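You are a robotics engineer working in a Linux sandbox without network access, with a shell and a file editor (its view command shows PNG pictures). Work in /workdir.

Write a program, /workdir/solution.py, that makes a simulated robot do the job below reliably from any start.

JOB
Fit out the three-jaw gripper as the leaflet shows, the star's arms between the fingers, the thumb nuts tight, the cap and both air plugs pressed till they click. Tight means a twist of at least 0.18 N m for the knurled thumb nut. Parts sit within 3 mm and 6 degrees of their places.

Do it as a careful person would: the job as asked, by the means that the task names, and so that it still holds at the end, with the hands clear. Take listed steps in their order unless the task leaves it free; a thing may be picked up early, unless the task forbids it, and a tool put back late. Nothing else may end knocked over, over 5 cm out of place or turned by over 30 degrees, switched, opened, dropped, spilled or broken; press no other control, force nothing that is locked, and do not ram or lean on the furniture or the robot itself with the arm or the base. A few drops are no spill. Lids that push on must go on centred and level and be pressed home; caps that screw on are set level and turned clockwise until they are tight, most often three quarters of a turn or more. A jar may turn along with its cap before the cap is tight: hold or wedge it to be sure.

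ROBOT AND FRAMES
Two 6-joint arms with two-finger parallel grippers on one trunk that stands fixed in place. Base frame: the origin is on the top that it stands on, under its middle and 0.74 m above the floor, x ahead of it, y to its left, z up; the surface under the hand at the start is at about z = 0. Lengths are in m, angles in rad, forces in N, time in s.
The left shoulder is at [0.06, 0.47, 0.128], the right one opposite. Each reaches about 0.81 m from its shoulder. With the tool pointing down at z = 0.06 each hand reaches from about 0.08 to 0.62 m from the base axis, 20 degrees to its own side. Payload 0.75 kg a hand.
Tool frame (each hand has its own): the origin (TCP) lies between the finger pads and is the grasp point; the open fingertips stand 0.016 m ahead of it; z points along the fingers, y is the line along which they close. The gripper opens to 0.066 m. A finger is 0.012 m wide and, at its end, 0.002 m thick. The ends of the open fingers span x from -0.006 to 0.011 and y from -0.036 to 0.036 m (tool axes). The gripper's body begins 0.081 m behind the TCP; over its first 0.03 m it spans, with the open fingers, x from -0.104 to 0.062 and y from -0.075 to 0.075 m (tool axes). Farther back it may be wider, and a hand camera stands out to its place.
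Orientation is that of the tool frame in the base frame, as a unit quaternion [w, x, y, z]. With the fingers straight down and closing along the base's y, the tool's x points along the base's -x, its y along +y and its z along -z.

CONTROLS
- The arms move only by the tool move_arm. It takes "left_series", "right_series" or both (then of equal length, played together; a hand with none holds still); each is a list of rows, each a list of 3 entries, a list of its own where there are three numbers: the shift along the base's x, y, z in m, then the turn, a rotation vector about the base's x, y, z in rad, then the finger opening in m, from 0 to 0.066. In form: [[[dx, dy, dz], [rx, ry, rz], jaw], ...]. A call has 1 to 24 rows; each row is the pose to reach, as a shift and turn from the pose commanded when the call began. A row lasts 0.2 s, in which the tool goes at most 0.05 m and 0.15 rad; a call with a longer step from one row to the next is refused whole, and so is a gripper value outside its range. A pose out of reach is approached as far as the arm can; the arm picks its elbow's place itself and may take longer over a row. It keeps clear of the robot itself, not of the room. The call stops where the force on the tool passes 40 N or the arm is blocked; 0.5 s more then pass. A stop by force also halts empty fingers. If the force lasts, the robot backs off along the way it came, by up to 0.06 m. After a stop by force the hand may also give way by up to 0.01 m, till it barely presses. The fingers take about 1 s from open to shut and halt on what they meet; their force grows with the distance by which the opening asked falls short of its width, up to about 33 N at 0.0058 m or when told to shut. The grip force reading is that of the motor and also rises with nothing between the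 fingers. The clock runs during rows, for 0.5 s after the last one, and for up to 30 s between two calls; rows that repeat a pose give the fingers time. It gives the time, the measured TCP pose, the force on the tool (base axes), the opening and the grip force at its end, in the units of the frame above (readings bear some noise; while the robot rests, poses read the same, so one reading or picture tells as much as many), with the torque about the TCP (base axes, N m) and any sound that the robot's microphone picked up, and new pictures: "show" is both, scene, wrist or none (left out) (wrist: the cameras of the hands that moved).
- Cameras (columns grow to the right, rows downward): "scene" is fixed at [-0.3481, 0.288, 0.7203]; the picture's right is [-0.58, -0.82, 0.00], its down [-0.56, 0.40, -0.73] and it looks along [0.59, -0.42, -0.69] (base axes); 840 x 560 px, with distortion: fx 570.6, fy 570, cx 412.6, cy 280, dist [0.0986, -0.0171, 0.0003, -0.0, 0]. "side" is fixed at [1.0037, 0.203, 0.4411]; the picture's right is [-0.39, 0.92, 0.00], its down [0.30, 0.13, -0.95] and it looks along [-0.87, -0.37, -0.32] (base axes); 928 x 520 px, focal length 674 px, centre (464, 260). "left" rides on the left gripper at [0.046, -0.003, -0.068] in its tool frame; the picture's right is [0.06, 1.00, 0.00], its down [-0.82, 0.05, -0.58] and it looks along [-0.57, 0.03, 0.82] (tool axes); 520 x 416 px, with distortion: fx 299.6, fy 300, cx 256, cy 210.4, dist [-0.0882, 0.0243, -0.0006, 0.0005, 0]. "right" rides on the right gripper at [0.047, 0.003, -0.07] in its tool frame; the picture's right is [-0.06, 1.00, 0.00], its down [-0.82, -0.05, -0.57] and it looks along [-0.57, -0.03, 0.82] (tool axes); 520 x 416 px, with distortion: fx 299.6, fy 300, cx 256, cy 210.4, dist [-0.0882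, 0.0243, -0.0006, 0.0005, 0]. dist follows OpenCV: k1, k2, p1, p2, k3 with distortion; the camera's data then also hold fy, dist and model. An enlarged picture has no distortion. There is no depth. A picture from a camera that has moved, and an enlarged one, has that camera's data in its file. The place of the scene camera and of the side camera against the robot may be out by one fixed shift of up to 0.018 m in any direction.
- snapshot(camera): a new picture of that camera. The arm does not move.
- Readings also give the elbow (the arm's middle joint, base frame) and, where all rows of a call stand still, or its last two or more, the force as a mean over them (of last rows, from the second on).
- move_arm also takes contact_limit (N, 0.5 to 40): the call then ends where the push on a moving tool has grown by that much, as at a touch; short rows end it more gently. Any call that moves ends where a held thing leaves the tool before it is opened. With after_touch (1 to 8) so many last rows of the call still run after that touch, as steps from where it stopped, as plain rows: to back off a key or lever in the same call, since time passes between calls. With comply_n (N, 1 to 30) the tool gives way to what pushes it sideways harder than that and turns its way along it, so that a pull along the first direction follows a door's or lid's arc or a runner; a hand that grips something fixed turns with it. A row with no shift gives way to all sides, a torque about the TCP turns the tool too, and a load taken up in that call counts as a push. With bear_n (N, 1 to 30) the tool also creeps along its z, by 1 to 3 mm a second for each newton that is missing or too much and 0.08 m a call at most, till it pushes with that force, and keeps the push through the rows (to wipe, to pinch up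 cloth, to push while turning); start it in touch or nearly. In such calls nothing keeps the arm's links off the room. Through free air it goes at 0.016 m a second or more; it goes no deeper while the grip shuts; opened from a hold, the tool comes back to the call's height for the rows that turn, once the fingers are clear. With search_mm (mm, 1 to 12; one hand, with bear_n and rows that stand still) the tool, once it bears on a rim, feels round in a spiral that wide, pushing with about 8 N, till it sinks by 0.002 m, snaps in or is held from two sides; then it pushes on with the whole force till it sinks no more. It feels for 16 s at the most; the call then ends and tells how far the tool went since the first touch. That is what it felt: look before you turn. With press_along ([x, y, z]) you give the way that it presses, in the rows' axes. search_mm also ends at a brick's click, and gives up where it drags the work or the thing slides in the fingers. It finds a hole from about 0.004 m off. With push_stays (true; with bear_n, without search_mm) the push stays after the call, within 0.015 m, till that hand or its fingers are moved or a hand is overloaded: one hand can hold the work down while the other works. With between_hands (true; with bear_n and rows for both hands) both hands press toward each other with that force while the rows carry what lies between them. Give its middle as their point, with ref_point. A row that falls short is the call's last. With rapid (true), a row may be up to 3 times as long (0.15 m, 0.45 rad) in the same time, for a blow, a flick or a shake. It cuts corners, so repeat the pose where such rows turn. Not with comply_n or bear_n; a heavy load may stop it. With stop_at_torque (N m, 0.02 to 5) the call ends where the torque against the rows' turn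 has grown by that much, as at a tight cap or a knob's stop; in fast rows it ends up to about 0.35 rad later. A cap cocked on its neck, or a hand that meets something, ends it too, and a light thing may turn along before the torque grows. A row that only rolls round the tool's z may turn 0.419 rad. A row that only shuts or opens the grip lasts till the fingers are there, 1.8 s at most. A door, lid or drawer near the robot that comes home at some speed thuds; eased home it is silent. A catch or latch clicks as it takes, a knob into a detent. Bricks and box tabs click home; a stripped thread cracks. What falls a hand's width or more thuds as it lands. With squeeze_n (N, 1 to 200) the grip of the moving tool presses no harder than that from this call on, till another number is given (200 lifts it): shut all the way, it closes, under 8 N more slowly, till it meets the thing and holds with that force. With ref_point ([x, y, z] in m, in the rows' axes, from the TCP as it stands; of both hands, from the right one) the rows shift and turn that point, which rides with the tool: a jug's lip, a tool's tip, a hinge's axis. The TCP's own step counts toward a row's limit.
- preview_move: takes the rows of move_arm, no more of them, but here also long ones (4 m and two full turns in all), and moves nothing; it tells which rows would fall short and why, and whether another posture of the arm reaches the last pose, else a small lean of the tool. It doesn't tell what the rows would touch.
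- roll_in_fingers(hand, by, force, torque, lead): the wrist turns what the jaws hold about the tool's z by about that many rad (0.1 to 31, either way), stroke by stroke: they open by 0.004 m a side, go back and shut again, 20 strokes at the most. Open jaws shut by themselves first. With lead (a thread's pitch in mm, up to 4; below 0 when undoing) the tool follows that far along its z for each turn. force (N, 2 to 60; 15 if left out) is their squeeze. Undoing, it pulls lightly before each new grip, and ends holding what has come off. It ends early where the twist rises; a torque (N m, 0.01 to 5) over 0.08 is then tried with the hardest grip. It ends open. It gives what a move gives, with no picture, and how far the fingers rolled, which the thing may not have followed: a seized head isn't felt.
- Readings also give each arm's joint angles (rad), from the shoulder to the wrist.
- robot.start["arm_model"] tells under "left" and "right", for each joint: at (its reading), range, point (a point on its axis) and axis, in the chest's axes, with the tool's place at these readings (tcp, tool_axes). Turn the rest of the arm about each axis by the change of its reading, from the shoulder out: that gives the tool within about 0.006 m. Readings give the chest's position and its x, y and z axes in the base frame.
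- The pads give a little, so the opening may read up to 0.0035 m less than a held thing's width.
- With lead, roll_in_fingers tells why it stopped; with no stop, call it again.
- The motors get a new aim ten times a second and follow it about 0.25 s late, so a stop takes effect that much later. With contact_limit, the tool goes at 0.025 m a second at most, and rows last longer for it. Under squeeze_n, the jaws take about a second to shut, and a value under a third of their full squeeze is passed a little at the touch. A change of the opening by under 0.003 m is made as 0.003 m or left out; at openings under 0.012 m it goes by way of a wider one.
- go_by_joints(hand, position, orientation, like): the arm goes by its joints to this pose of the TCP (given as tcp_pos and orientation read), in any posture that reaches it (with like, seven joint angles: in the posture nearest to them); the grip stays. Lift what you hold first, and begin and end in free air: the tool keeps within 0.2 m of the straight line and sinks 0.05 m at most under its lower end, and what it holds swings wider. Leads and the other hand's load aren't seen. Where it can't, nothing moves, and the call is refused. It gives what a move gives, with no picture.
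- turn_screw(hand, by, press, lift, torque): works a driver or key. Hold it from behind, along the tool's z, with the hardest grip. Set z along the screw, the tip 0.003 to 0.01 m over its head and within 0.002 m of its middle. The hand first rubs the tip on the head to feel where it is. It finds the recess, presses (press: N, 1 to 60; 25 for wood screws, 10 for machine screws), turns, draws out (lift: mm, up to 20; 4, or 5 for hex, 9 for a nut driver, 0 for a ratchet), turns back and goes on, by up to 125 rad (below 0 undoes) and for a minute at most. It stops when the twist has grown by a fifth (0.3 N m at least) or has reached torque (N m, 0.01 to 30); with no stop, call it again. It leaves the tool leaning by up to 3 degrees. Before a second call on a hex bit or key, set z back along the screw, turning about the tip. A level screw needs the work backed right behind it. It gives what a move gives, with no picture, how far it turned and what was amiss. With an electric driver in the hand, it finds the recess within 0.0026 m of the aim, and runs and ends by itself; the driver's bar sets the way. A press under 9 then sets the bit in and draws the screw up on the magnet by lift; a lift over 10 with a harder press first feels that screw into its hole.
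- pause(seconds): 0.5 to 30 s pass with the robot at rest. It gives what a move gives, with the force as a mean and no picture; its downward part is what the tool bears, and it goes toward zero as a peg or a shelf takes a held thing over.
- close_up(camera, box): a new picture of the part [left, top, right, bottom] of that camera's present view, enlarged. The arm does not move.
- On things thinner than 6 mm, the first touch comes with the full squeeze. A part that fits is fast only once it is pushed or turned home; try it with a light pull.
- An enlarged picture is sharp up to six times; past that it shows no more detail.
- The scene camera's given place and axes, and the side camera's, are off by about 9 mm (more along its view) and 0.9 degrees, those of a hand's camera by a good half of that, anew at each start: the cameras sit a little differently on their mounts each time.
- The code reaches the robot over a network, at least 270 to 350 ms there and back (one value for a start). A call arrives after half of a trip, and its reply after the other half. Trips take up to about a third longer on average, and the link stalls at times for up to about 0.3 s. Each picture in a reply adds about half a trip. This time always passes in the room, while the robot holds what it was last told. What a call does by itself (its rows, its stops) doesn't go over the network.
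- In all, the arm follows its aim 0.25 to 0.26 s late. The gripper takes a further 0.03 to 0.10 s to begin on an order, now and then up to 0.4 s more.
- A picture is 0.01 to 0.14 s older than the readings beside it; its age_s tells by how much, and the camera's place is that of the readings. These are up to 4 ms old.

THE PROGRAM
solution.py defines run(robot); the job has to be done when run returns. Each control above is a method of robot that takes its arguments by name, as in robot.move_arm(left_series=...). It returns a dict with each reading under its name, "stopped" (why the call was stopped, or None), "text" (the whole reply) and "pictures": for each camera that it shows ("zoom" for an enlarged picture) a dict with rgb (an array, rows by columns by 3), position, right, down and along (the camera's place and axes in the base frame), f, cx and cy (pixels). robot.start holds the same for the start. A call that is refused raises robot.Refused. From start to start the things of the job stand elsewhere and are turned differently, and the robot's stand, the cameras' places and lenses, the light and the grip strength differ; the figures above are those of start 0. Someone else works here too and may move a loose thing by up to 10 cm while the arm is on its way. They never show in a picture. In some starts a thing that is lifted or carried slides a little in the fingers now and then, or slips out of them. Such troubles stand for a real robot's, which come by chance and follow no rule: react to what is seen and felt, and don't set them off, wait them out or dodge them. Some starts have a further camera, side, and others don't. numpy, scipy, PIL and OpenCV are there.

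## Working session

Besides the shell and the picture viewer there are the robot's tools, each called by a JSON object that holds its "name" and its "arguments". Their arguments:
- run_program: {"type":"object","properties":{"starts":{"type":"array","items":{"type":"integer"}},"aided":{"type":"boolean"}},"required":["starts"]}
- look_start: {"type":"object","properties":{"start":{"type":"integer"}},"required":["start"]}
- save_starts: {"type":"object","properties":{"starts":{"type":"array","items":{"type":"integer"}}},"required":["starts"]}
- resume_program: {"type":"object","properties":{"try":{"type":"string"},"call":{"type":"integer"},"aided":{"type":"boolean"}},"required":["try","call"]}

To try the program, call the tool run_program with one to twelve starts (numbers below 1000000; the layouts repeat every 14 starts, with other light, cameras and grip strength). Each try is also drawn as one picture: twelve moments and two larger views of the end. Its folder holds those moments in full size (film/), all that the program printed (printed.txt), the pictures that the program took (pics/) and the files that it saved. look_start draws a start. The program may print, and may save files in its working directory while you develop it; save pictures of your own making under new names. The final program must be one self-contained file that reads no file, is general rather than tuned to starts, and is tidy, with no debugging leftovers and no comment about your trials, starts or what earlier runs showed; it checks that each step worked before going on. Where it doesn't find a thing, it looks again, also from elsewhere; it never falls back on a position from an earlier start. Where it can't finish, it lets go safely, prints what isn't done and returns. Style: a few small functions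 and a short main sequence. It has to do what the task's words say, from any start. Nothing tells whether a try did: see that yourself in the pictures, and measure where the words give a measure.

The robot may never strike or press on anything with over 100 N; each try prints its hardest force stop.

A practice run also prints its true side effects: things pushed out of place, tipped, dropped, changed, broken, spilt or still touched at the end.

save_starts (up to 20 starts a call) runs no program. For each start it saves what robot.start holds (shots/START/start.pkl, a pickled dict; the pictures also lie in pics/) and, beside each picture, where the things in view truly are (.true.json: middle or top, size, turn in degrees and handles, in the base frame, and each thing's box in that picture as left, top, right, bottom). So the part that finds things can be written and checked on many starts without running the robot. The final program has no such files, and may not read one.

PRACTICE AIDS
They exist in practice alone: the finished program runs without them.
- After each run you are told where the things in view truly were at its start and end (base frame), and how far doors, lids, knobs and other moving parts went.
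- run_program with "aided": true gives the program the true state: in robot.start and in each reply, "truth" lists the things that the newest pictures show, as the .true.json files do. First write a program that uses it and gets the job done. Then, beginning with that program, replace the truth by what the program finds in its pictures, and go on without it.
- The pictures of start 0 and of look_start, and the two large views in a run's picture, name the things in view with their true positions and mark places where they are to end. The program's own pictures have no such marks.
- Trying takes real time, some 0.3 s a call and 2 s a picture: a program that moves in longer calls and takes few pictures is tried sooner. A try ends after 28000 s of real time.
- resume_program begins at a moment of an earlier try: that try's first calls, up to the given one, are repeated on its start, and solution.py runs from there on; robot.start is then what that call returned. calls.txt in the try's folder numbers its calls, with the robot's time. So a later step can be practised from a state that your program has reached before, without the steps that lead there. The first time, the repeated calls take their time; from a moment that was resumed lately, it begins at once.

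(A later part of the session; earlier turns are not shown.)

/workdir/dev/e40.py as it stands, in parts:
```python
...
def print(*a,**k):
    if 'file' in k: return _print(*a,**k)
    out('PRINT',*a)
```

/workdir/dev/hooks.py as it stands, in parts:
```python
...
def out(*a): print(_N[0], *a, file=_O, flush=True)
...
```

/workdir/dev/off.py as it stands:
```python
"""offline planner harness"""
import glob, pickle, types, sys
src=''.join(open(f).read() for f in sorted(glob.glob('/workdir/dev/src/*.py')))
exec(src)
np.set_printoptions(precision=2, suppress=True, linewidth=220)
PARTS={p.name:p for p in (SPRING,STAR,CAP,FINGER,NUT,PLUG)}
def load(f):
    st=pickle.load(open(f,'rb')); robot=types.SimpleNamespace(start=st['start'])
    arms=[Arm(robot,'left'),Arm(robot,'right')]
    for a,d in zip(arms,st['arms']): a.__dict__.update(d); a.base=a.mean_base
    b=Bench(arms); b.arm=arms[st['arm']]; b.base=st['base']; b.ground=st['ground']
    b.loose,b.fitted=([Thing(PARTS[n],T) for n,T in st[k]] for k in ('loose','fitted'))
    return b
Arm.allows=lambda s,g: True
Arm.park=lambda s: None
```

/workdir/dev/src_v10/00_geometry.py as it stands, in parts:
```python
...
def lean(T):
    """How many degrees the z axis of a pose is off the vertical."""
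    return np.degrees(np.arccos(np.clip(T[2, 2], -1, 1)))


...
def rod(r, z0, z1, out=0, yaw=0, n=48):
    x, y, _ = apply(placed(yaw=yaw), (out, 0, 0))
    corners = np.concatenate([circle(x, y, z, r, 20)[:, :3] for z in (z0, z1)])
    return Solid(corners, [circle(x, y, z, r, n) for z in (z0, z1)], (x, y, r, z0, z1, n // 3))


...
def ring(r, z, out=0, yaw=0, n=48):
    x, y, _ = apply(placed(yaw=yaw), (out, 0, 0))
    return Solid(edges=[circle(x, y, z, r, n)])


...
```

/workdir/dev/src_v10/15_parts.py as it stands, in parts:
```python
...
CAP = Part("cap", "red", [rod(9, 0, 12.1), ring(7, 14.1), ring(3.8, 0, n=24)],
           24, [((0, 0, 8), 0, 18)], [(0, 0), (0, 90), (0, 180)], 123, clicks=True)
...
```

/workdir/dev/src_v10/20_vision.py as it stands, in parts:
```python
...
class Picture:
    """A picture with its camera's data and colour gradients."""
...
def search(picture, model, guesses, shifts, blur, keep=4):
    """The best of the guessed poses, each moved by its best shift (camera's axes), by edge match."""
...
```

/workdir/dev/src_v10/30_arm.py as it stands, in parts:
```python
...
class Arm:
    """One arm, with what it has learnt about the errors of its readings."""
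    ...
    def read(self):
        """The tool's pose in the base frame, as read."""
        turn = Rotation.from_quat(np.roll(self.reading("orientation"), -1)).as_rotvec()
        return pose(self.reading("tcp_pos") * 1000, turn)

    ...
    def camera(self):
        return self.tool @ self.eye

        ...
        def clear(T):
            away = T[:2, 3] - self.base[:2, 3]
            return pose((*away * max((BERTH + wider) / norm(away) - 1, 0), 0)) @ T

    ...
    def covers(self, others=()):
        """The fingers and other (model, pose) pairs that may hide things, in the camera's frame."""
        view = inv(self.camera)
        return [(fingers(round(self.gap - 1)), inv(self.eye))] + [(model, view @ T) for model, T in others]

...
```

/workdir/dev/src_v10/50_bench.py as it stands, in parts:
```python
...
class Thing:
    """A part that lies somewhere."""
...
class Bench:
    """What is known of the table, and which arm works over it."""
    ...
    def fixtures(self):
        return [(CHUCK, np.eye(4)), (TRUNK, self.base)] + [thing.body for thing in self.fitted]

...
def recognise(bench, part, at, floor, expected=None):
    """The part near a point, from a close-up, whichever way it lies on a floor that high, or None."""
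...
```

View /workdir/tmp/a.png

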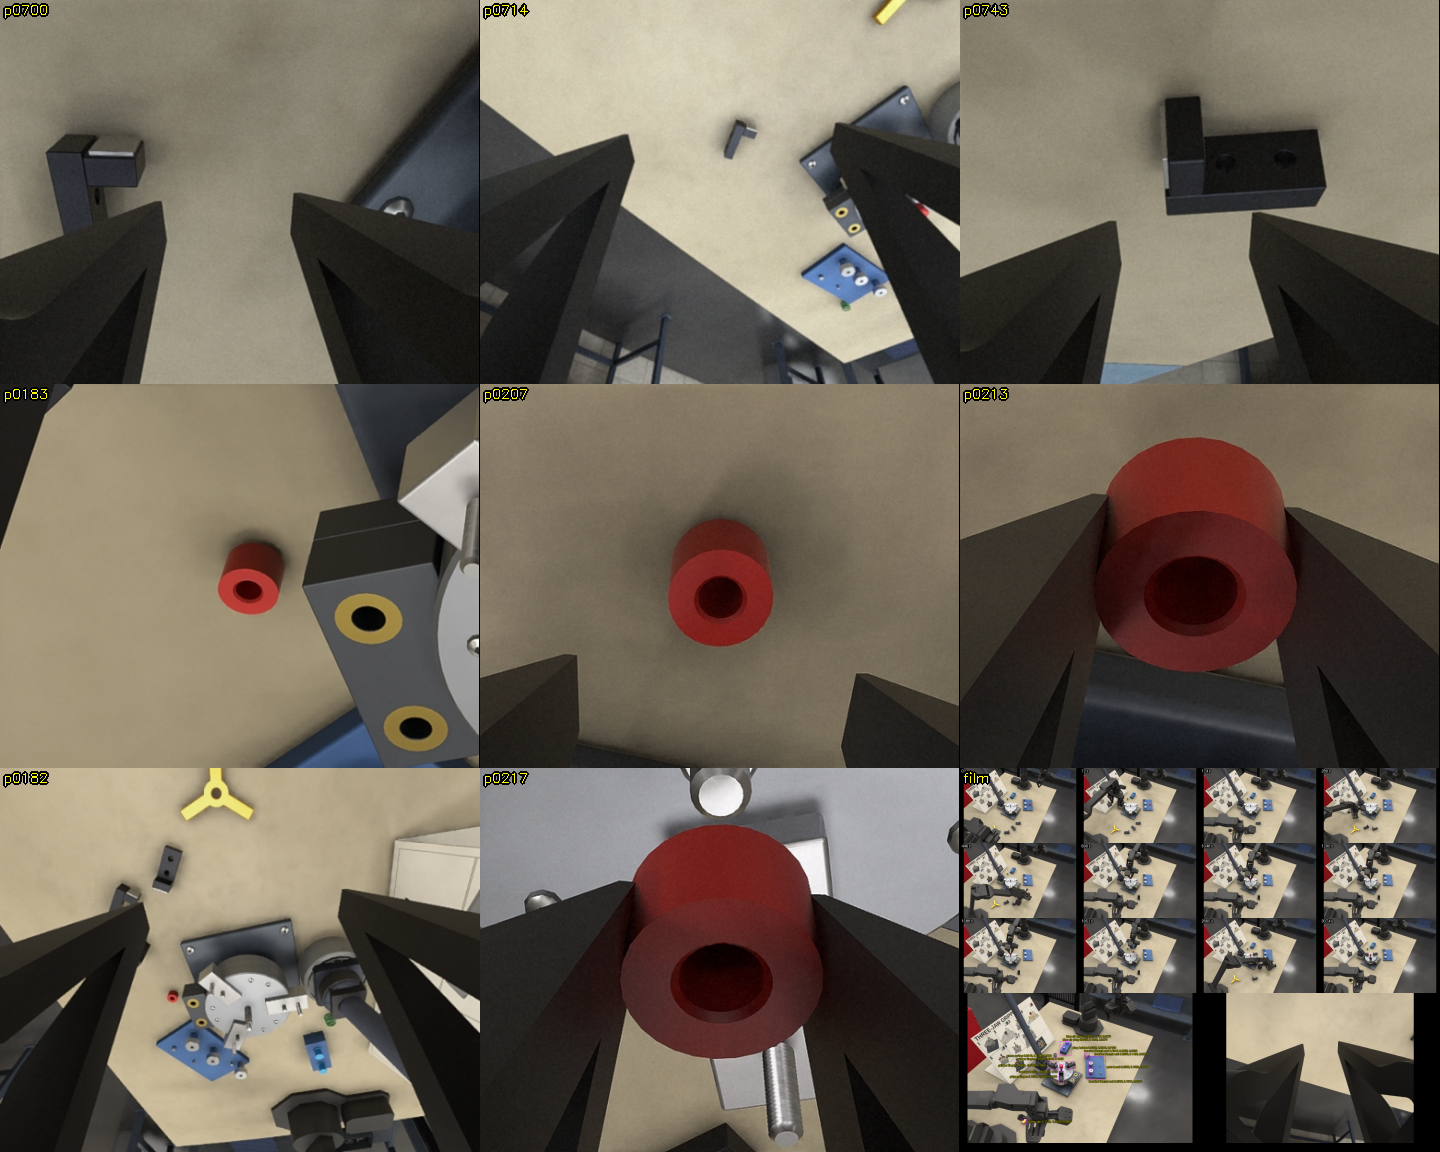

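```bash
cd /workdir; cat dev/src/10_models.py; cat dev/src/20_vision.py; cat dev/t220.py; cat dev/ed.py
```

```text
# ---------------------------------------------------------------- the things of the job

JAWS, PORTS = (60, 180, 300), (-14.74, 14.74)
STUD, PORT = 69, 78.6
CHUCK = [box(-85, 85, 85, 0, 10, n=(20, 20, 1)), box(50, 89, 34, 44.6, 74.8),
         rod(61.5, 37.6, 81.4, n=120), ring(60.5, 82.4, n=120),
         rod(5, 82.4, 113.8, n=24), rod(3.5, 113.8, 122, n=24)]
for jaw in JAWS:
    CHUCK += [box(26.7, 82.6, 12.35, 68.3, 90, jaw, (36, 20, 6)),
              rod(3, 90, 112, STUD, jaw, 18), rod(2.9, 90, 100.7, 50, jaw, 12),
              ring(3.6, 82.7, 50, jaw + 46, 12), ring(3.6, 82.7, 50, jaw + 74, 12)]
for port in PORTS:
    CHUCK += [ring(8.55, 74.8, PORT, port, 32), ring(3.95, 74.8, PORT, port, 24)]


@lru_cache
def fingers(gap):
    """The hand's two fingers in its tool frame, with the edges that its camera sees."""
    both = []
    for side in (1, -1):
        c = np.array([(x, side * (gap / 2 - .1 + y), 16 - back) for back in (0, 25, 70)
                      for x in (8.5 + .173 * back, -1.5 - .356 * back)
                      for y in (.1 * back, 1.6 + .504 * back)])
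        both.append(Solid(c, [line(c[0], c[2], 20), line(c[0], c[1], 6),
                              line(c[2], c[6], 30), line(c[1], c[5], 30)]))
    return both


# ---------------------------------------------------------------- pictures

TABLE = np.array([.8, .76, .64])    # the colour that the table is given before colours are told apart
COLOURS = {"table": ((20, .1, .42), (75, .38, 9)), "blue": ((210.5, .3, .15), (245, 2, 9)),
           "green": ((75, .28, .1), (165, 2, 9)), "yellow": ((25, .29, .5), (80, 2, 9)),
           "red": ((-30, .38, .2), (18, 2, 9)), "cyan": ((165, .25, .2), (210.5, 2, 9)),
           "black": ((-30, 0, 0), (330, .5, .42)), "steel": ((-30, 0, 0), (330, .3, 9)),
           "gleam": ((-30, 0, .5), (330, .1, 9))}       # least and most hue, saturation and value


def grown(mask, pixels):
    return cv2.dilate(mask.astype(np.uint8), np.ones((2 * pixels + 1,) * 2)) > 0


def share(mask, area):
    return (mask & area).sum() / (area.sum() + 1)


def blobs(mask):
    """The connected pieces of a mask that are more than specks, the largest first."""
    _, labels, stats, _ = cv2.connectedComponentsWithStats(mask.astype(np.uint8))
    return [labels == k for k in np.argsort(-stats[:, -1]) if k and stats[k, -1] > 11]


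class Picture:
    """A picture with its camera's data and colour gradients."""

    def __init__(self, data):
        self.rgb, self.size = data["rgb"], np.array(data["rgb"].shape[1::-1])
        self.focal = np.array([data["f"], data.get("fy", data["f"])])
        self.centre = np.array([data["cx"], data["cy"]])
        self.dist = np.array(data.get("dist", np.zeros(5)), float)
        self.read = framed(data["position"], [data["right"], data["down"], data["along"]])
        soft = cv2.GaussianBlur(16 * np.sqrt(self.rgb.astype(np.float32) + 6), (0, 0), .9)
        self.slopes = [cv2.Sobel(soft, -1, dx, 1 - dx, scale=1 / 8) for dx in (1, 0)]
        self.noise = np.median(norm(self.slopes[0], axis=2))

    def project(self, points):
        q = points[..., :2] / np.maximum(points[..., 2:], 1)
        k1, k2, p1, p2, _ = self.dist
        r = (q * q).sum(-1, keepdims=True)
        q = q * (1 + r * (k1 + r * k2) + 2 * (q @ [p2, p1])[..., None]) + r * [p2, p1]
        return q * self.focal + self.centre

    def ground(self, camera, height):
        """For each pixel, the point of the world that it shows at a height, and its area there."""
        q = (np.stack(np.meshgrid(*map(np.arange, self.size)), -1) - self.centre) / self.focal
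        q = cv2.undistortPoints(q.reshape(-1, 1, 2), np.eye(3), self.dist).reshape(q.shape)
        rays = np.dstack([q, np.ones(q.shape[:2])]) @ camera[:3, :3].T
        depth = (camera[2, 3] - height) / np.maximum(-rays[..., 2], .01)
        return camera[:3, 3] + depth[..., None] * rays, depth ** 2 / self.focal.prod()

    def outline(self, bodies, view):
        """The mask of the pixels that (model, pose) pairs cover, with the world seen as view."""
        mask = np.zeros(self.size[::-1], np.uint8)
        for model, T in bodies:
            for solid in model:
                points = apply(view @ T, cloud([solid]))
                points = points[points[:, 2] > .4 * norm(points, axis=1)]
                if len(points):
                    cv2.fillConvexPoly(mask, cv2.convexHull(self.project(points).astype(np.int32)), 1)
        return grown(mask, 3)

    def colours(self, table):
        """The masks of COLOURS, and of all that is neither table nor blue, given the table's colour."""
        glare = table > 250     # what is overexposed on the table is made up from the blue
        rgb = self.rgb / np.maximum(table, glare * TABLE * table[2] / TABLE[2])
        rgb = np.maximum(rgb, glare * (self.rgb > 250).cumprod(-1) * rgb[..., 2:])
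        hsv = cv2.cvtColor(cv2.GaussianBlur(np.float32(rgb * TABLE), (0, 0), .7), cv2.COLOR_RGB2HSV)
        hsv[..., 0] = (hsv[..., 0] + 30) % 360 - 30
        masks = {name: ((hsv >= low) & (hsv < high)).all(-1) for name, (low, high) in COLOURS.items()}
        other = ~grown(masks["table"] | masks["blue"], 1)
        return {**masks, "other": other, "steel": masks["steel"] & other, "gleam": grown(masks["gleam"], 6)}

    def shows(self, pixels):
        return ((pixels > 3) & (pixels < self.size - 4)).all(-1)

    def trace(self, T, samples):
        """The pixels of edge samples, and the edges' normals there."""
        at = self.project(apply(T, samples[:, :3]))
        along = self.project(apply(T, samples[:, :3] + .1 * samples[:, 3:])) - at
        return at, unit(along[:, ::-1] * [1, -1])

    def contrast(self, gx, gy, nx, ny):
        """The gradient along a normal, and from 0 to 1 how clearly it is an edge across it."""
        across = norm(gx * nx + gy * ny, axis=-1)
        clear = np.maximum(across - 1.5 * norm(gx * ny - gy * nx, axis=-1) - self.noise, 0)
        return across, clear / (clear + 3 * self.noise + 2)

    def peaks(self, at, normal, reach):
        """The offsets and strengths of the picture's edges along each normal."""
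        t = np.arange(-reach - 1, reach + 2.)
        grid = (at[:, None] + t[:, None] * normal[:, None]).astype(np.float32)
        g, strength = self.contrast(*(cv2.remap(s, grid, None, cv2.INTER_LINEAR) for s in self.slopes),
                                    *normal.T[:, :, None, None])
        a, b, c = g[:, :-2], g[:, 1:-1], g[:, 2:]
        offset = t[1:-1] + np.clip((c - a) / np.maximum(2 * (2 * b - a - c), 1e-6), -1, 1)
        return offset, strength[:, 1:-1] * ((b > a) & (b >= c))


def fit(picture, model, guess, doubt, reach, covers=(), axes=None):
    """Moves a model from a guessed pose onto the picture's edges, from up to reach mm away.

    Poses are in the camera's frame. doubt is the guess's, in mm and degrees, along the given axes
    or the model's own. Gives the pose and, from 0 to 1, how well its edges are matched in the
    direction where that is worst.
    """
    axes = np.kron(np.eye(2), (inv(guess) @ (guess if axes is None else axes))[:3, :3])
    T, prior = guess, axes / np.r_[doubt[:3], np.radians(doubt[3:])] ** 2 @ axes.T
    for spread in np.geomspace(max(reach * picture.focal[0] / norm(T[:3, 3]) / 2, 1.5), .7, 6):
        samples = seen_edges(model, T, covers)
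        samples = samples[picture.shows(picture.trace(T, samples)[0])]
        if len(samples) < 12:
            return guess, 0.
        at, normal = picture.trace(T, samples)
        offset, strength = picture.peaks(at, normal, int(2.5 * spread + 2))

        def shift(moved):
            return ((picture.project(apply(moved, samples[:, :3])) - at) * normal).sum(1)

        for _ in range(4):
            now = shift(T)
            J = np.stack([(shift(T @ pose(d[:3], d[3:])) - now) / 1e-4 for d in np.eye(6) * 1e-4], 1)
            miss = offset - now[:, None]
            pull = strength * np.exp(-.5 * (miss / spread) ** 2)
            weight = 1 / (pull.sum(1) + .25) / (4 * spread ** 2)
            strayed = inv(guess) @ T
            d = np.linalg.solve(J.T * (weight * pull.sum(1)) @ J + prior,
                                J.T @ (weight * (pull * miss).sum(1))
                                - prior @ np.r_[strayed[:3, 3], rotvec(strayed)])
            T = T @ pose(d[:3], d[3:])
    matched = (strength * (abs(miss) < 1.2)).max(1)
    return T, np.linalg.eigvals(inv(normal.T @ normal + np.eye(2)) @ (normal.T * matched) @ normal).real.min()


def search(picture, model, guesses, shifts, blur, keep=4):
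    """The best of the guessed poses, each moved by its best shift (camera's axes), by edge match."""
    width = max(blur * picture.focal[0] / norm(guesses[0][:3, 3]), 1.5)
    disc = cv2.getStructuringElement(cv2.MORPH_ELLIPSE, (2 * int(width) + 1,) * 2)
    maps = np.array([cv2.GaussianBlur(cv2.dilate(picture.contrast(*picture.slopes, *n)[1], disc),
                                      (0, 0), width / 2)
                     for n in circle(0, 0, 0, 1, 16)[:8, :2].tolist()])
    maps -= .5 * maps.mean(0)
    found = []
    for T in guesses:
        samples = seen_edges(model, T)
        samples = samples[::len(samples) // 200 + 1]
        way = np.rint(heading(picture.trace(T, samples)[1].T) / 22.5).astype(int) % 8
        at = picture.project(apply(T, samples[:, :3]) + shifts[:, None])
        shown = picture.shows(at)
        at = np.rint(at * shown[..., None]).astype(int)
        match = (maps[way, at[..., 1], at[..., 0]] * shown).mean(1)
        found.append((match.max(), pose(shifts[match.argmax()]) @ T))
    return [T for _, T in sorted(found, key=lambda one: -one[0])[:keep]]


def grid(T, span, step):
    """Shifts that cover a square in the xy plane of a pose."""
    side = np.arange(-span, span + 1e-6, step)
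    return np.array([(x, y, 0) for x in side for y in side]) @ T[:3, :3].T


def best(fits):
    return max(fits, key=lambda one: one[1])


exec(open('/workdir/dev/off.py').read())
import time, collections
# usage: part n seed
name,n,seed=sys.argv[1],int(sys.argv[2]),int(sys.argv[3]); part=PARTS[name]
rests=[part.rests[int(i)] for i in sys.argv[4].split(',')] if len(sys.argv)>4 else part.rests
rng=np.random.default_rng(seed)
k=[p for p,_ in STEPS].index(part); kk=max(k,1)
cks=sorted(glob.glob(f'/workdir/runs/033_start*/ck_{kk}.pkl')); B=[load(f) for f in cks]
log=[]
def pick(bench,arm,grip,width,thing,T): bench.loose.remove(thing); bench.arm=arm; return True
def set_down(bench,T): bench.loose.append(Thing(part,T)); log.append('L%.0f'%lean(T))
def insert(bench,T): pass
def seated(*a): return True
for rest in rests:
    res=collections.Counter(); t0=time.time()
    for i in range(n):
        j=rng.integers(len(B)); b=B[j]; keep=list(b.loose); src=[t for t in keep if t.part is (part if k else CAP)]; b.fitted=b.fitted[:k]
        if not src: continue
        b.loose=[t for t in keep if t.part is not part]
        while True:
            at=src[rng.integers(len(src))].middle*(1,1,0)*(1 if rng.random()<.7 else rng.uniform(.4,1))+np.r_[rng.normal(0,35,2),0]
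            T=pose(at)@part.lying(rest,rng.uniform(0,360)); P=apply(T,part.points)
            if abs(P[:,:2]).max(1).min()>87 and norm(apply(inv(b.base),P)[:,:2]-(-15,0),axis=1).min()>50 and all(norm(t.middle[:2]-at[:2])>(t.part.size+part.size)/2 for t in b.loose): break
        goal=STEPS[k+rng.integers([p for p,_ in STEPS].count(part))][1]; b.loose.append(Thing(part,T)); log.clear(); r='loop'
        try:
            for go in range(8):
                if bring(b,part,goal): r='ok%d'%go; break
        except Failed as e: r='dead%d'%len(log)
        if not r.startswith('ok'): print('   ',name,rest,cks[j].split('/')[-2],at[:2].round(),'x',T[:2,0].round(1),'z',T[:2,2].round(1),r,log,flush=True)
        res[r]+=1; b.loose=keep
    print(name,rest,dict(sorted(res.items())),'%.0fs'%(time.time()-t0),flush=True)
import glob
def sub(a,b,f=None):
    fs=[g for g in ([f] if f else sorted(glob.glob('/workdir/dev/src/*.py'))) if a in open(g).read()]
    assert len(fs)==1 and open(fs[0]).read().count(a)==1,(fs,a)
    s=open(fs[0]).read(); open(fs[0],'w').write(s.replace(a,b))
def put(name,text,ind=''):
    """replace function/method `name` (def at indent ind) by text ('' deletes)"""
    import re
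    pat=re.compile(r'^'+ind+r'def '+name+r'\(.*?(?=^'+(r'\S' if not ind else r' {0,4}\S')+r'|\Z)',re.S|re.M)
    fs=[g for g in sorted(glob.glob('/workdir/dev/src/*.py')) if pat.search(open(g).read())]
    assert len(fs)==1,(name,fs)
    s=open(fs[0]).read(); m=pat.search(s); old=m.group(0); tail=old[len(old.rstrip('\n')):]
    open(fs[0],'w').write(s[:m.start()]+(text.strip('\n')+tail if text else '')+s[m.end():])
```

```bash
cd /workdir; grep -h "RECOG cap" runs/03[0-9]_start*/out.txt | cut -c1-210 | sed -E 's/ +/ /g' | awk 'NR%3==0' | head -50; grep -h "RECOG cap" runs/039_start{203,210}/out.txt | cut -c1-210| sed -E 's/ +/ /g'
```

```text
52 RECOG cap [ 82. 216. 18.] [ 82.5 215.7 9.6] lean 0 yaw 10 [0.76, 0.76, 0.76, 0.76, 0.63, 0.62, 0.16, 0.63, 0.63, 0.32, 0.56, 0.57, 0.54] 
147 RECOG cap [175. 190. 16.] [172.5 189.1 12.4] lean 0 yaw -45 [0.72, 0.73, 0.71, 0.72, 0.58, 0.59, 0.11, 0.57, 0.59, 0.11, 0.72, 0.62, 0.62, 0.72, 0.71] (array([-1.4, -0.9, 3.9]), array([-0., 0., -0.]))
61 RECOG cap [122. 223. 18.] [126.3 223.1 5.8] lean 0 yaw 10 [0.7, 0.7, 0.7, 0.7, 0.63, 0.63, 0.47, 0.63, 0.63, 0.56, 0.69, 0.24, 0.7] 
237 RECOG cap [168. 210. 13.] [168.6 208. 11. ] lean 0 yaw 130 [0.7, 0.7, 0.7, 0.7, 0.56, 0.56, 0.18, 0.57, 0.56, 0.28, 0.25, 0.39, 0.26, 0.7, 0.7] (array([ 1.9, -2. , 4.7]), array([ 0., 0., -0.]))
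52 RECOG cap [ 81. 216. 18.] [ 81.7 216.6 9.7] lean 0 yaw -0 [0.66, 0.66, 0.65, 0.66, 0.54, 0.54, 0.15, 0.54, 0.53, 0.26, 0.49, 0.51, 0.49] 
156 RECOG cap [166. 157. 19.] [164.4 158.7 13.6] lean 0 yaw -50 [0.72, 0.72, 0.71, 0.71, 0.57, 0.57, 0.16, 0.57, 0.57, 0.12, 0.71, 0.48, 0.48, 0.71, 0.71] (array([0.1, 2. , 1.8]), array([-0., -0., 0.]))
49 RECOG cap [166. 141. 18.] [168.1 141.5 8.3] lean 0 yaw 10 [0.69, 0.67, 0.69, 0.68, 0.63, 0.63, 0.34, 0.63, 0.63, 0.33, 0.2, 0.2, 0.22] 
46 RECOG cap [171. 191. 18.] [167.6 210.4 6.7] lean 0 yaw 10 [0.77, 0.79, 0.78, 0.79, 0.65, 0.65, 0.46, 0.65, 0.65, 0.58, 0.79, 0.37, 0.78] 
64 RECOG cap [190. 145. 18.] [192.1 142.7 6. ] lean 0 yaw 10 [0.6, 0.6, 0.6, 0.6, 0.62, 0.62, 0.29, 0.62, 0.62, 0.48, 0.17, 0.17, 0.18] 
147 RECOG cap [186. 217. 17.] [182.1 214.8 11.6] lean 0 yaw -50 [0.7, 0.69, 0.7, 0.69, 0.56, 0.56, 0.15, 0.56, 0.57, 0.18, 0.37, 0.36, 0.49, 0.69, 0.69] (array([-2.3, -2.2, 2.2]), array([ 0., -0., 0.]))
59 RECOG cap [148. 184. 18.] [148.7 183.6 9.8] lean 0 yaw 10 [0.8, 0.8, 0.8, 0.8, 0.63, 0.64, 0.18, 0.63, 0.64, 0.4, 0.8, 0.8, 0.69] 
176 RECOG cap [ 74. 193. 14.] [ 70. 187.4 13.5] lean 0 yaw -65 [0.7, 0.68, 0.7, 0.7, 0.57, 0.56, 0.16, 0.57, 0.56, 0.19, 0.46, 0.43, 0.43, 0.7, 0.7] (array([-2.5, -5.2, 6.6]), array([-0., -0., -0.]))
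50 RECOG cap [193. 234. 18.] [193.9 234.4 9.8] lean 0 yaw 10 [0.73, 0.72, 0.73, 0.72, 0.64, 0.65, 0.28, 0.64, 0.65, 0.32, 0.35, 0.42, 0.44] 
183 RECOG cap [ 67. 233. 18.] [ 66.5 231.1 13.2] lean 0 yaw -60 [0.74, 0.74, 0.74, 0.74, 0.61, 0.61, 0.18, 0.61, 0.61, 0.2, 0.74, 0.47, 0.48, 0.74, 0.74] (array([ 0.8, -2.1, 2.4]), array([ 0., -0., -0.]))
47 RECOG cap [172. 191. 18.] [169. 210.6 7.4] lean 0 yaw -0 [0.8, 0.8, 0.8, 0.8, 0.68, 0.67, 0.47, 0.67, 0.67, 0.59, 0.25, 0.8, 0.8] 
144 RECOG cap [ 82. 217. 17.] [ 79.4 216. 11.9] lean 0 yaw -50 [0.74, 0.74, 0.75, 0.76, 0.6, 0.6, 0.18, 0.6, 0.6, 0.11, 0.38, 0.49, 0.75, 0.74, 0.75] (array([-1.5, -1. , 2. ]), array([ 0., -0., 0.]))
65 RECOG cap [190. 146. 18.] [192.4 143.3 6.5] lean 0 yaw 10 [0.6, 0.59, 0.6, 0.6, 0.61, 0.62, 0.29, 0.61, 0.61, 0.42, 0.2, 0.18, 0.11] 
162 RECOG cap [150. 183. 17.] [148.6 183.7 11.7] lean 0 yaw -45 [0.76, 0.77, 0.76, 0.76, 0.61, 0.6, 0.17, 0.6, 0.6, 0.16, 0.67, 0.61, 0.45, 0.76, 0.76] (array([0.1, 0.7, 2.2]), array([ 0., -0., 0.]))
50 RECOG cap [193. 235. 18.] [193.9 234.6 10.1] lean 0 yaw 10 [0.73, 0.72, 0.73, 0.72, 0.64, 0.65, 0.28, 0.65, 0.65, 0.31, 0.43, 0.44, 0.44] 
145 RECOG cap [168. 158. 18.] [166.3 159.8 13.9] lean 0 yaw -45 [0.66, 0.65, 0.65, 0.65, 0.53, 0.54, 0.15, 0.52, 0.52, 0.12, 0.65, 0.46, 0.46, 0.66, 0.65] (array([0.1, 1.5, 3. ]), array([ 0., -0., 0.]))
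47 RECOG cap [184. 216. 18.] [184.6 216.5 9.8] lean 0 yaw 10 [0.68, 0.67, 0.68, 0.67, 0.64, 0.64, 0.26, 0.64, 0.64, 0.43, 0.27, 0.23, 0.42] 
140 RECOG cap [130. 224. 15.] [124. 222.9 10.4] lean 0 yaw -35 [0.71, 0.7, 0.71, 0.7, 0.57, 0.57, 0.11, 0.58, 0.58, 0.17, 0.71, 0.6, 0.61, 0.7, 0.71] (array([-4.3, -0.8, 2.3]), array([-0., -0., -0.]))
46 RECOG cap [192. 235. 18.] [193.5 234.5 9.7] lean 0 yaw 10 [0.73, 0.73, 0.73, 0.73, 0.65, 0.65, 0.28, 0.65, 0.65, 0.31, 0.45, 0.44, 0.45] 
141 RECOG cap [186. 217. 17.] [181.7 216.3 11.9] lean 0 yaw -50 [0.73, 0.74, 0.73, 0.74, 0.59, 0.59, 0.16, 0.31, 0.33, 0.2, 0.73, 0.42, 0.42, 0.74, 0.74] (array([-2.8, -0.5, 2.4]), array([-0., -0., -0.]))
51 RECOG cap [124. 223. 18.] [127.3 222.8 7.3] lean 0 yaw 10 [0.73, 0.73, 0.73, 0.73, 0.67, 0.67, 0.47, 0.66, 0.67, 0.58, 0.73, 0.73, 0.25] 
166 RECOG cap [167. 212. 13.] [168.6 211.1 12.2] lean 0 yaw -5 [0.72, 0.72, 0.72, 0.72, 0.63, 0.63, 0.23, 0.63, 0.63, 0.33, 0.3, 0.41, 0.38, 0.72, 0.72] (array([ 3.2, -1.1, 6.4]), array([ 0., -0., -0.]))
50 RECOG cap [186. 145. 18.] [188.6 142.6 6.5] lean 0 yaw 0 [0.65, 0.66, 0.65, 0.66, 0.62, 0.62, 0.28, 0.62, 0.63, 0.48, 0.2, 0.21, 0.43] 
363 RECOG cap [186. 216. 17.] [181.4 216.3 11.5] lean 0 yaw -50 [0.75, 0.75, 0.74, 0.74, 0.59, 0.59, 0.16, 0.33, 0.37, 0.23, 0.46, 0.41, 0.41, 0.75, 0.74] (array([-3.3, 0.1, 1.6]), array([-0., -0., -0.]))
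439 RECOG cap [163. -24. 5.] [161.8 -16.9 9. ] lean 90 yaw -48 [0.15, 0.15, 0.18, 0.2, 0.61, 0.6, 0.4, 0.59, 0.6, 0.38, 0.36, 0.32, 0.12, 0.58, 0.59] (array([0.3, 0.4, 2.7]), array([ 0. , 0. , -0.4]))
523 RECOG cap [131. 11. 9.] [127.2 11.3 14.1] lean 180 yaw -170 [0.39, 0.38, 0.23, 0.23, 0.61, 0.61, 0.13, 0.64, 0.61, 0.12, 0.39, 0.39, 0.66, 0.39, 0.23] (array([-2.7, 0.5, 12.5]), array([-38.9, 175.7, 
53 RECOG cap [124. 223. 18.] [127.2 222.7 7.1] lean 0 yaw 0 [0.72, 0.72, 0.73, 0.73, 0.67, 0.67, 0.49, 0.67, 0.66, 0.58, 0.22, 0.74, 0.73] 
397 RECOG cap [ -26. -129. 9.] [ -39.7 -128.4 9. ] lean 90 yaw 141 [0.26, 0.25, 0.24, 0.19, 0.63, 0.46, 0.63, 0.63, 0.46, 0.63, 0.34, 0.36, 0.28, 0.64, 0.64] (array([-8.5, 6.7, -0.3]), array([-0. , 0. ,
452 RECOG cap [ 51. 128. 7.] [ 51.4 124.2 14.1] lean 180 yaw 106 [0.13, 0.14, 0.16, 0.16, 0.33, 0.17, 0.28, 0.29, 0.16, 0.29, 0.07, 0.15, 0.1, 0.21, 0.29] (array([-1. , -3.8, -0. ]), array([-0. , 0. , 5.6]
492 RECOG cap [ 51. 127. 7.] [ 52.5 125. 14.1] lean 180 yaw 70 [0.39, 0.4, 0.4, 0.4, 0.47, 0.46, 0.24, 0.48, 0.46, 0.21, 0.1, 0.1, 0.12, 0.46, 0.45] (array([-0.4, -2.3, 0. ]), array([-0., 0., -0.]))
527 RECOG cap [ 51. 127. 7.] [ 51.4 126.8 14.1] lean 180 yaw 10 [0.46, 0.47, 0.45, 0.45, 0.57, 0.57, 0.2, 0.57, 0.57, 0.22, 0.08, 0.39, 0.26, 0.57, 0.57] (array([-1.5, -0.3, 0. ]), array([-0., 0., 0.]))
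52 RECOG cap [149. 186. 18.] [149.6 185.5 9.6] lean 0 yaw -0 [0.79, 0.79, 0.79, 0.79, 0.62, 0.62, 0.19, 0.62, 0.62, 0.38, 0.79, 0.78, 0.68] 
183 RECOG cap [128. 5. 18.] [131.7 14. 1.1] lean 0 yaw 10 [0.59, 0.59, 0.59, 0.59, 0.64, 0.67, 0.38, 0.72, 0.72, 0.45, 0.36, 0.4, 0.3] 
688 RECOG cap [-48. 126. 9.] [-48.3 132.7 2.2] lean 0 yaw -80 [0.45, 0.45, 0.32, 0.31, 0.57, 0.57, 0.17, 0.57, 0.57, 0.24, 0.45, 0.48, 0.46, 0.45, 0.33] (array([0.2, 4.8, 0.5]), array([0. , 0. , 0.1]))
1426 RECOG cap [-49. 126. 9.] [-48.8 132.5 1.8] lean 0 yaw -80 [0.45, 0.45, 0.32, 0.33, 0.57, 0.57, 0.17, 0.57, 0.57, 0.23, 0.34, 0.38, 0.46, 0.45, 0.33] (array([0.1, 4.8, 0.1]), array([ 0. , 0. , -0.4]))
1690 RECOG cap [216. 12. 9.] [209.2 22.5 9.1] lean 90 yaw -85 [0.22, 0.24, 0.21, 0.21, 0.69, 0.69, 0.7, 0.69, 0.69, 0.7, 0.36, 0.7, 0.7, 0.69, 0.69] (array([-9.9, 4.3, 1.1]), array([-0., 0., -0.]))
1747 RECOG cap [255. 12. 10.] [260.9 15.8 9.1] lean 90 yaw -104 [0.21, 0.24, 0.21, 0.32, 0.69, 0.69, 0.69, 0.68, 0.68, 0.69, 0.32, 0.34, 0.37, 0.69, 0.69] (array([-0.5, 1.1, 0.8]), array([-0. , 0. , -0.
246 RECOG cap [190. 145. 18.] [192.2 142.8 6.4] lean 0 yaw 10 [0.59, 0.59, 0.59, 0.59, 0.61, 0.61, 0.3, 0.61, 0.61, 0.44, 0.12, 0.16, 0.13] 
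291 RECOG cap [195. 235. 17.] [192.1 233. 13. ] lean 0 yaw -20 [0.77, 0.77, 0.77, 0.77, 0.62, 0.62, 0.19, 0.62, 0.62, 0.19, 0.77, 0.65, 0.48, 0.77, 0.77] (array([-1.2, -1.5, 2.9]), array([0., 0., 0.]))
52 RECOG cap [166. 158. 18.] [166.7 157.5 10.1] lean 0 yaw 10 [0.68, 0.68, 0.68, 0.67, 0.59, 0.59, 0.24, 0.59, 0.59, 0.4, 0.34, 0.44, 0.43] 
329 RECOG cap [127. -75. 18.] [130.5 -69.8 14.1] lean 180 yaw -180 [0.41, 0.41, 0.41, 0.4, 0.56, 0.55, 0.28, 0.56, 0.56, 0.34, 0.16, 0.17, 0.22] 
50 RECOG cap [184. 217. 18.] [184.7 216.2 9.9] lean 0 yaw 10 [0.67, 0.67, 0.67, 0.67, 0.64, 0.64, 0.28, 0.64, 0.64, 0.3, 0.22, 0.26, 0.43] 
363 RECOG cap [186. 216. 17.] [181.4 216.3 11.5] lean 0 yaw -50 [0.75, 0.75, 0.74, 0.74, 0.59, 0.59, 0.16, 0.33, 0.37, 0.23, 0.46, 0.41, 0.41, 0.75, 0.74] (array([-3.3, 0.1, 1.6]), array([-0., -0., -0.]))
389 RECOG cap [-37. 129. 7.] [-36.5 133.2 0. ] lean 0 yaw -175 [0.73, 0.72, 0.84, 0.83, 0.53, 0.53, 0.07, 0.62, 0.61, 0.17, 0.84, 0.84, 0.84, 0.73, 0.84] (array([0.5, 2.4, 0.3]), array([-0., 0., -0.]))
412 RECOG cap [127. 12. 7.] [124.2 7.5 0. ] lean 0 yaw 135 [0.61, 0.62, 0.61, 0.62, 0.41, 0.41, 0.12, 0.37, 0.4, 0.17, 0.08, 0.13, 0.09, 0.62, 0.62] (array([-1.2, -4.3, -0.2]), array([0. , 0. , 0.2]))
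439 RECOG cap [163. -24. 5.] [161.8 -16.9 9. ] lean 90 yaw -48 [0.15, 0.15, 0.18, 0.2, 0.61, 0.6, 0.4, 0.59, 0.6, 0.38, 0.36, 0.32, 0.12, 0.58, 0.59] (array([0.3, 0.4, 2.7]), array([ 0. , 0. , -0.4]))
463 RECOG cap [-37. 128. 7.] [-37.1 138.6 9. ] lean 90 yaw 110 [0.19, 0.2, 0.26, 0.25, 0.62, 0.62, 0.5, 0.63, 0.63, 0.51, 0.21, 0.34, 0.62, 0.62, 0.63] (array([0.8, 3.8, 0.7]), array([0. , 0. , 0.3]))
497 RECOG cap [125. 18. 18.] [129.9 10.8 1.6] lean 0 yaw -0 [0.61, 0.6, 0.61, 0.61, 0.66, 0.65, 0.45, 0.73, 0.73, 0.53, 0.23, 0.47, 0.25] 
523 RECOG cap [131. 11. 9.] [127.2 11.3 14.1] lean 180 yaw -170 [0.39, 0.38, 0.23, 0.23, 0.61, 0.61, 0.13, 0.64, 0.61, 0.12, 0.39, 0.39, 0.66, 0.39, 0.23] (array([-2.7, 0.5, 12.5]), array([-38.9, 175.7, 
532 RECOG cap [126. 11. 7.] [127.3 13.1 14.1] lean 180 yaw 55 [0.46, 0.46, 0.46, 0.46, 0.56, 0.57, 0.24, 0.56, 0.56, 0.23, 0.32, 0.12, 0.18, 0.56, 0.56] (array([0.1, 1.7, 0. ]), array([-0., 0., -0.]))
558 RECOG cap [162. -23. 10.] [159.6 -18.6 9. ] lean 90 yaw -145 [0.26, 0.26, 0.28, 0.27, 0.63, 0.63, 0.63, 0.65, 0.65, 0.65, 0.41, 0.65, 0.2, 0.63, 0.63] (array([-3.9, -2.9, 0.1]), array([-0. , 0. , 0.7]
53 RECOG cap [124. 223. 18.] [127.2 222.7 7.1] lean 0 yaw 0 [0.72, 0.72, 0.73, 0.73, 0.67, 0.67, 0.49, 0.67, 0.66, 0.58, 0.22, 0.74, 0.73] 
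346 RECOG cap [129. 223. 14.] [121.4 225.5 11. ] lean 0 yaw 135 [0.65, 0.65, 0.65, 0.65, 0.36, 0.36, 0.08, 0.36, 0.36, 0.11, 0.19, 0.18, 0.19, 0.65, 0.65] (array([-5.8, 2.8, 3.9]), array([ 0., 0., -0.]))
372 RECOG cap [ 51. 128. 7.] [ 45.4 125.2 9. ] lean 90 yaw -90 [0.22, 0.21, 0.2, 0.17, 0.57, 0.39, 0.57, 0.56, 0.41, 0.36, 0.09, 0.1, 0.07, 0.56, 0.56] (array([ 1.4, -2.3, 0.2]), array([0. , 0. , 0.4]))
397 RECOG cap [ -26. -129. 9.] [ -39.7 -128.4 9. ] lean 90 yaw 141 [0.26, 0.25, 0.24, 0.19, 0.63, 0.46, 0.63, 0.63, 0.46, 0.63, 0.34, 0.36, 0.28, 0.64, 0.64] (array([-8.5, 6.7, -0.3]), array([-0. , 0. ,
421 RECOG cap [ 55. 119. 18.] [ 51.6 129.9 0. ] lean 0 yaw 12 [0.51, 0.52, 0.51, 0.51, 0.58, 0.56, 0.35, 0.57, 0.57, 0.41, 0.23, 0.32, 0.3] 
443 RECOG cap [ 53. 130. 7.] [ 52.4 128. 14.1] lean 180 yaw -170 [0.44, 0.44, 0.23, 0.23, 0.65, 0.65, 0.15, 0.66, 0.66, 0.14, 0.58, 0.25, 0.59, 0.44, 0.27] (array([ 0.8, -1.9, 14.1]), array([-161.4, 79.7,
452 RECOG cap [ 51. 128. 7.] [ 51.4 124.2 14.1] lean 180 yaw 106 [0.13, 0.14, 0.16, 0.16, 0.33, 0.17, 0.28, 0.29, 0.16, 0.29, 0.07, 0.15, 0.1, 0.21, 0.29] (array([-1. , -3.8, -0. ]), array([-0. , 0. , 5.6]
468 RECOG cap [ 45. 126. 18.] [ 55.8 124.5 0.3] lean 0 yaw 10 [0.61, 0.6, 0.61, 0.61, 0.61, 0.62, 0.47, 0.66, 0.68, 0.55, 0.16, 0.41, 0.33] 
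484 RECOG cap [ 57. 125. 8.] [ 52.9 127.3 14.1] lean 180 yaw -170 [0.44, 0.44, 0.28, 0.29, 0.6, 0.6, 0.13, 0.63, 0.63, 0.14, 0.27, 0.27, 0.24, 0.44, 0.29] (array([-2.9, 2.8, 13.8]), array([-160. , 82.5, 
492 RECOG cap [ 51. 127. 7.] [ 52.5 125. 14.1] lean 180 yaw 70 [0.39, 0.4, 0.4, 0.4, 0.47, 0.46, 0.24, 0.48, 0.46, 0.21, 0.1, 0.1, 0.12, 0.46, 0.45] (array([-0.4, -2.3, 0. ]), array([-0., 0., -0.]))
506 RECOG cap [ 47. 126. 18.] [ 56.9 124.9 1.1] lean 0 yaw 0 [0.6, 0.61, 0.6, 0.61, 0.62, 0.63, 0.46, 0.63, 0.64, 0.56, 0.31, 0.46, 0.38] 
522 RECOG cap [ 58. 125. 8.] [ 52.9 127.1 14.1] lean 180 yaw -170 [0.2, 0.18, 0.29, 0.27, 0.59, 0.61, 0.16, 0.63, 0.61, 0.16, 0.53, 0.66, 0.52, 0.45, 0.32] (array([-4. , 2.1, 13. ]), array([163.1, -76. , -
527 RECOG cap [ 51. 127. 7.] [ 51.4 126.8 14.1] lean 180 yaw 10 [0.46, 0.47, 0.45, 0.45, 0.57, 0.57, 0.2, 0.57, 0.57, 0.22, 0.08, 0.39, 0.26, 0.57, 0.57] (array([-1.5, -0.3, 0. ]), array([-0., 0., 0.]))
557 RECOG cap [ -61. -129. 10.] [ -56.3 -135.8 9.1] lean 90 yaw 10 [0.1, 0.1, 0.08, 0.12, 0.42, 0.33, 0.42, 0.49, 0.3, 0.49, 0.24, 0.48, 0.49, 0.42, 0.49] (array([3.4, 0. , 0.1]), array([ 0. , 0. , -0.3])
581 RECOG cap [-42. 131. 9.] [-32.1 129.3 10.1] lean 90 yaw -70 [0.18, 0.19, 0.24, 0.25, 0.66, 0.66, 0.66, 0.66, 0.66, 0.66, 0.35, 0.17, 0.35, 0.65, 0.66] (array([ 3. , -3. , 1.3]), array([ 0., -0., -0.]))
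```

```bash
cd /workdir; sed -n '/^class Solid/,$p' dev/src/00_geometry.py; cat > dev/t221.py <<'EOF'
exec(open('/workdir/dev/off.py').read())
import re
def setup(R,n):
    d=pickle.load(open(f'{R}/p{n:04d}.pkl','rb'))
    arm=types.SimpleNamespace(camera=d['tool']@d['eye'],eye=d['eye'],gap=d['gap'],table=d['table'],look=lambda *a:Picture(d['pic']))
    arm.covers=lambda others=():Arm.covers(arm,others)
    b=types.SimpleNamespace(arm=arm,base=d['bench']['base'],fitted=[Thing(PARTS[k],T) for k,T in d['bench']['fitted']])
    b.fixtures=lambda:Bench.fixtures(b)
    return b
_fit=fit; M=[]
def fit(*a):
    T,m=_fit(*a); M.append((round(m,2),round(lean(cur.arm.camera@T)))); return T,m
cases=[('039_start219',183),('039_start219',207),('039_start219',688),('039_start210',527),('039_start210',421),('039_start210',468),('039_start203',532),('039_start203',497),('039_start210',346),('039_start203',291),('039_start203',52),('039_start210',53),('039_start76',50)]
variants={'old':[rod(9,0,12.1),ring(7,14.1),ring(3.8,0,n=24)],'4.2':[rod(9,0,12.1),ring(7,14.1),ring(4.2,0)],'4.4':[rod(9,0,12.1),ring(7,14.1),ring(4.4,0)],'4.0':[rod(9,0,12.1),ring(7,14.1),ring(4.0,0)],'two':[rod(9,0,12.1),ring(7,14.1),ring(4.2,0),ring(3.4,.8)]}
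for R,n in cases:
    R='/workdir/runs/'+R
    ls=[l for l in open(R+'/out.txt') if l.startswith(f'{n} RECOG cap')]
    if not ls: continue
    at=np.array([float(x) for x in re.search(r'\[(.*?)\]',ls[0])[1].split()])
    cur=setup(R,n); print(R[-3:],n,end=': ')
    for k,m in variants.items():
        CAP.model=m; M.clear()
        t=recognise(cur,CAP,at,6 if at[2]==18 else at[2]-7.5)
        print(k,t and round(lean(t.pose)),'up %.2f inv %.2f'%(max(m for m,l in M[:2]),max([m for m,l in M[4:7] if l>170],default=0)),end=' | ')
    print()
EOF
python dev/t221.py
```

```text
class Solid:
    """A convex body with sampled edges. Without corners it is edges only and hides nothing."""

    def __init__(self, corners=(), edges=(), barrel=None):
        self.corners, self.edges, self.barrel = np.reshape(corners, (-1, 3)), list(edges), barrel
        self.planes = np.array([[0, 0, 0, 1e3]])
        if len(corners):
            self.planes = np.unique(ConvexHull(corners).equations.round(6), axis=0)

    def seen_from(self, eye):
        """Its edges, with the outline of a round side as seen from a point."""
        if not self.barrel:
            return self.edges
        x, y, r, z0, z1, n = self.barrel
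        away = eye[:2] - (x, y)
        sides = np.radians(heading(away)) + np.arccos(r / max(norm(away), r)) * np.array([1, -1])
        sides = zip(x + r * np.cos(sides), y + r * np.sin(sides))
        return self.edges + [line((*at, z0), (*at, z1), n) for at in sides]

    def outside(self, points):
        """How far each point lies outside each face."""
        return points @ self.planes[:, :3].T + self.planes[:, 3]

    def hides(self, points, eye):
        a, b = self.outside(points) + .08, self.outside(eye) + .08
        t = a / (a - b + 1e-12)
        return np.where(b <= a, t, 0).max(1) < np.minimum(np.where(b > a, t, 1).min(1), 1)


def box(x0, x1, y, z0, z1, yaw=0, n=(24, 14, 6)):
    c = apply(placed(yaw=yaw), [(a, b, z) for a in (x0, x1) for b in (-y, y) for z in (z0, z1)])
    return Solid(c, [line(c[i], c[i + k], m) for k, m in zip((4, 2, 1), n)
                     for i in range(8) if not i & k])


def rod(r, z0, z1, out=0, yaw=0, n=48):
    x, y, _ = apply(placed(yaw=yaw), (out, 0, 0))
    corners = np.concatenate([circle(x, y, z, r, 20)[:, :3] for z in (z0, z1)])
    return Solid(corners, [circle(x, y, z, r, n) for z in (z0, z1)], (x, y, r, z0, z1, n // 3))


class Tube(Solid):
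    """An open round wall with rounded rims, which is how a wound spring looks."""

    def __init__(self, r, wire, z0, z1):
        hull = rod(r + wire, z0, z1)
        super().__init__(hull.corners, barrel=hull.barrel)
        self.r, self.wire, self.ends = r, wire, (z0, z1)

    def seen_from(self, eye):
        at, along = np.hsplit(np.concatenate([circle(0, 0, z, self.r, 30) for z in self.ends]), 2)
        aside = self.wire * unit(np.cross(along, at - eye))
        return super().seen_from(eye) + [np.c_[at + aside, along], np.c_[at - aside, along]]

    def hides(self, points, eye):
        rays = (eye - points) / (norm((eye - points)[:, :2], axis=1, keepdims=True) + 1e-9)
        nearest = -(rays * points)[:, :2].sum(1)
        chord = np.sqrt(np.maximum(nearest ** 2 + self.r ** 2 - norm(points[:, :2], axis=1) ** 2, 0))
        crossings = np.array([nearest - chord, nearest + chord])
        z = points[:, 2] + crossings * rays[:, 2]
        return ((chord > 0) & (crossings > 0) & (z > self.ends[0]) & (z < self.ends[1])).any(0)


def ring(r, z, out=0, yaw=0, n=48):
    x, y, _ = apply(placed(yaw=yaw), (out, 0, 0))
    return Solid(edges=[circle(x, y, z, r, n)])


def hidden(model, points, eye):
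    return np.any([solid.hides(points, eye) for solid in model], axis=0)


def edges(model, eye):
    return np.concatenate([edge for solid in model for edge in solid.seen_from(eye)])


def cloud(model):
    return edges(model, np.array([0, 0, 1e3]))[:, :3]


def seen_edges(model, T, covers=()):
    """The edges that a camera sees of a model at T, behind (model, pose) pairs that may cover it."""
    found = edges(model, inv(T)[:3, 3])
    for cover, at in [(model, T), *covers]:
        found = found[~hidden(cover, apply(inv(at) @ T, found[:, :3]), inv(at)[:3, 3])]
    return found


219 183: old 0 up 0.59 inv 0.67 | 4.2 180 up 0.59 inv 0.80 | 4.4 180 up 0.59 inv 0.78 | 4.0 0 up 0.59 inv 0.64 | two 180 up 0.59 inv 0.80 | 
219 207: old 180 up 0.45 inv 0.57 | 4.2 0 up 0.45 inv 0.49 | 4.4 180 up 0.45 inv 0.60 | 4.0 0 up 0.45 inv 0.38 | two 0 up 0.45 inv 0.49 | 
219 688: old 180 up 0.45 inv 0.57 | 4.2 0 up 0.45 inv 0.51 | 4.4 180 up 0.45 inv 0.69 | 4.0 0 up 0.45 inv 0.51 | two 0 up 0.45 inv 0.51 | 
210 527: old 180 up 0.47 inv 0.57 | 4.2 180 up 0.47 inv 0.67 | 4.4 180 up 0.47 inv 0.68 | 4.0 0 up 0.47 inv 0.56 | two 180 up 0.47 inv 0.67 | 
210 421: old 0 up 0.52 inv 0.58 | 4.2 180 up 0.52 inv 0.70 | 4.4 180 up 0.52 inv 0.69 | 4.0 0 up 0.52 inv 0.55 | two 180 up 0.52 inv 0.70 | 
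210 468: old 0 up 0.61 inv 0.62 | 4.2 0 up 0.61 inv 0.75 | 4.4 0 up 0.61 inv 0.74 | 4.0 0 up 0.61 inv 0.67 | two 0 up 0.61 inv 0.75 | 
203 532: old 180 up 0.46 inv 0.57 | 4.2 180 up 0.46 inv 0.61 | 4.4 180 up 0.46 inv 0.71 | 4.0 0 up 0.46 inv 0.55 | two 180 up 0.46 inv 0.61 | 
203 497: old 0 up 0.61 inv 0.66 | 4.2 180 up 0.61 inv 0.79 | 4.4 180 up 0.61 inv 0.80 | 4.0 0 up 0.61 inv 0.69 | two 180 up 0.61 inv 0.79 | Traceback (most recent call last):
  File "/workdir/dev/t221.py", line 20, in <module>
    cur=setup(R,n); print(R[-3:],n,end=': ')
  File "/workdir/dev/t221.py", line 7, in setup
    b=types.SimpleNamespace(arm=arm,base=d['bench']['base'],fitted=[Thing(PARTS[k],T) for k,T in d['bench']['fitted']])
                                         ~~~~~~~~~~^^^^^^^^
TypeError: 'NoneType' object is not subscriptable
```

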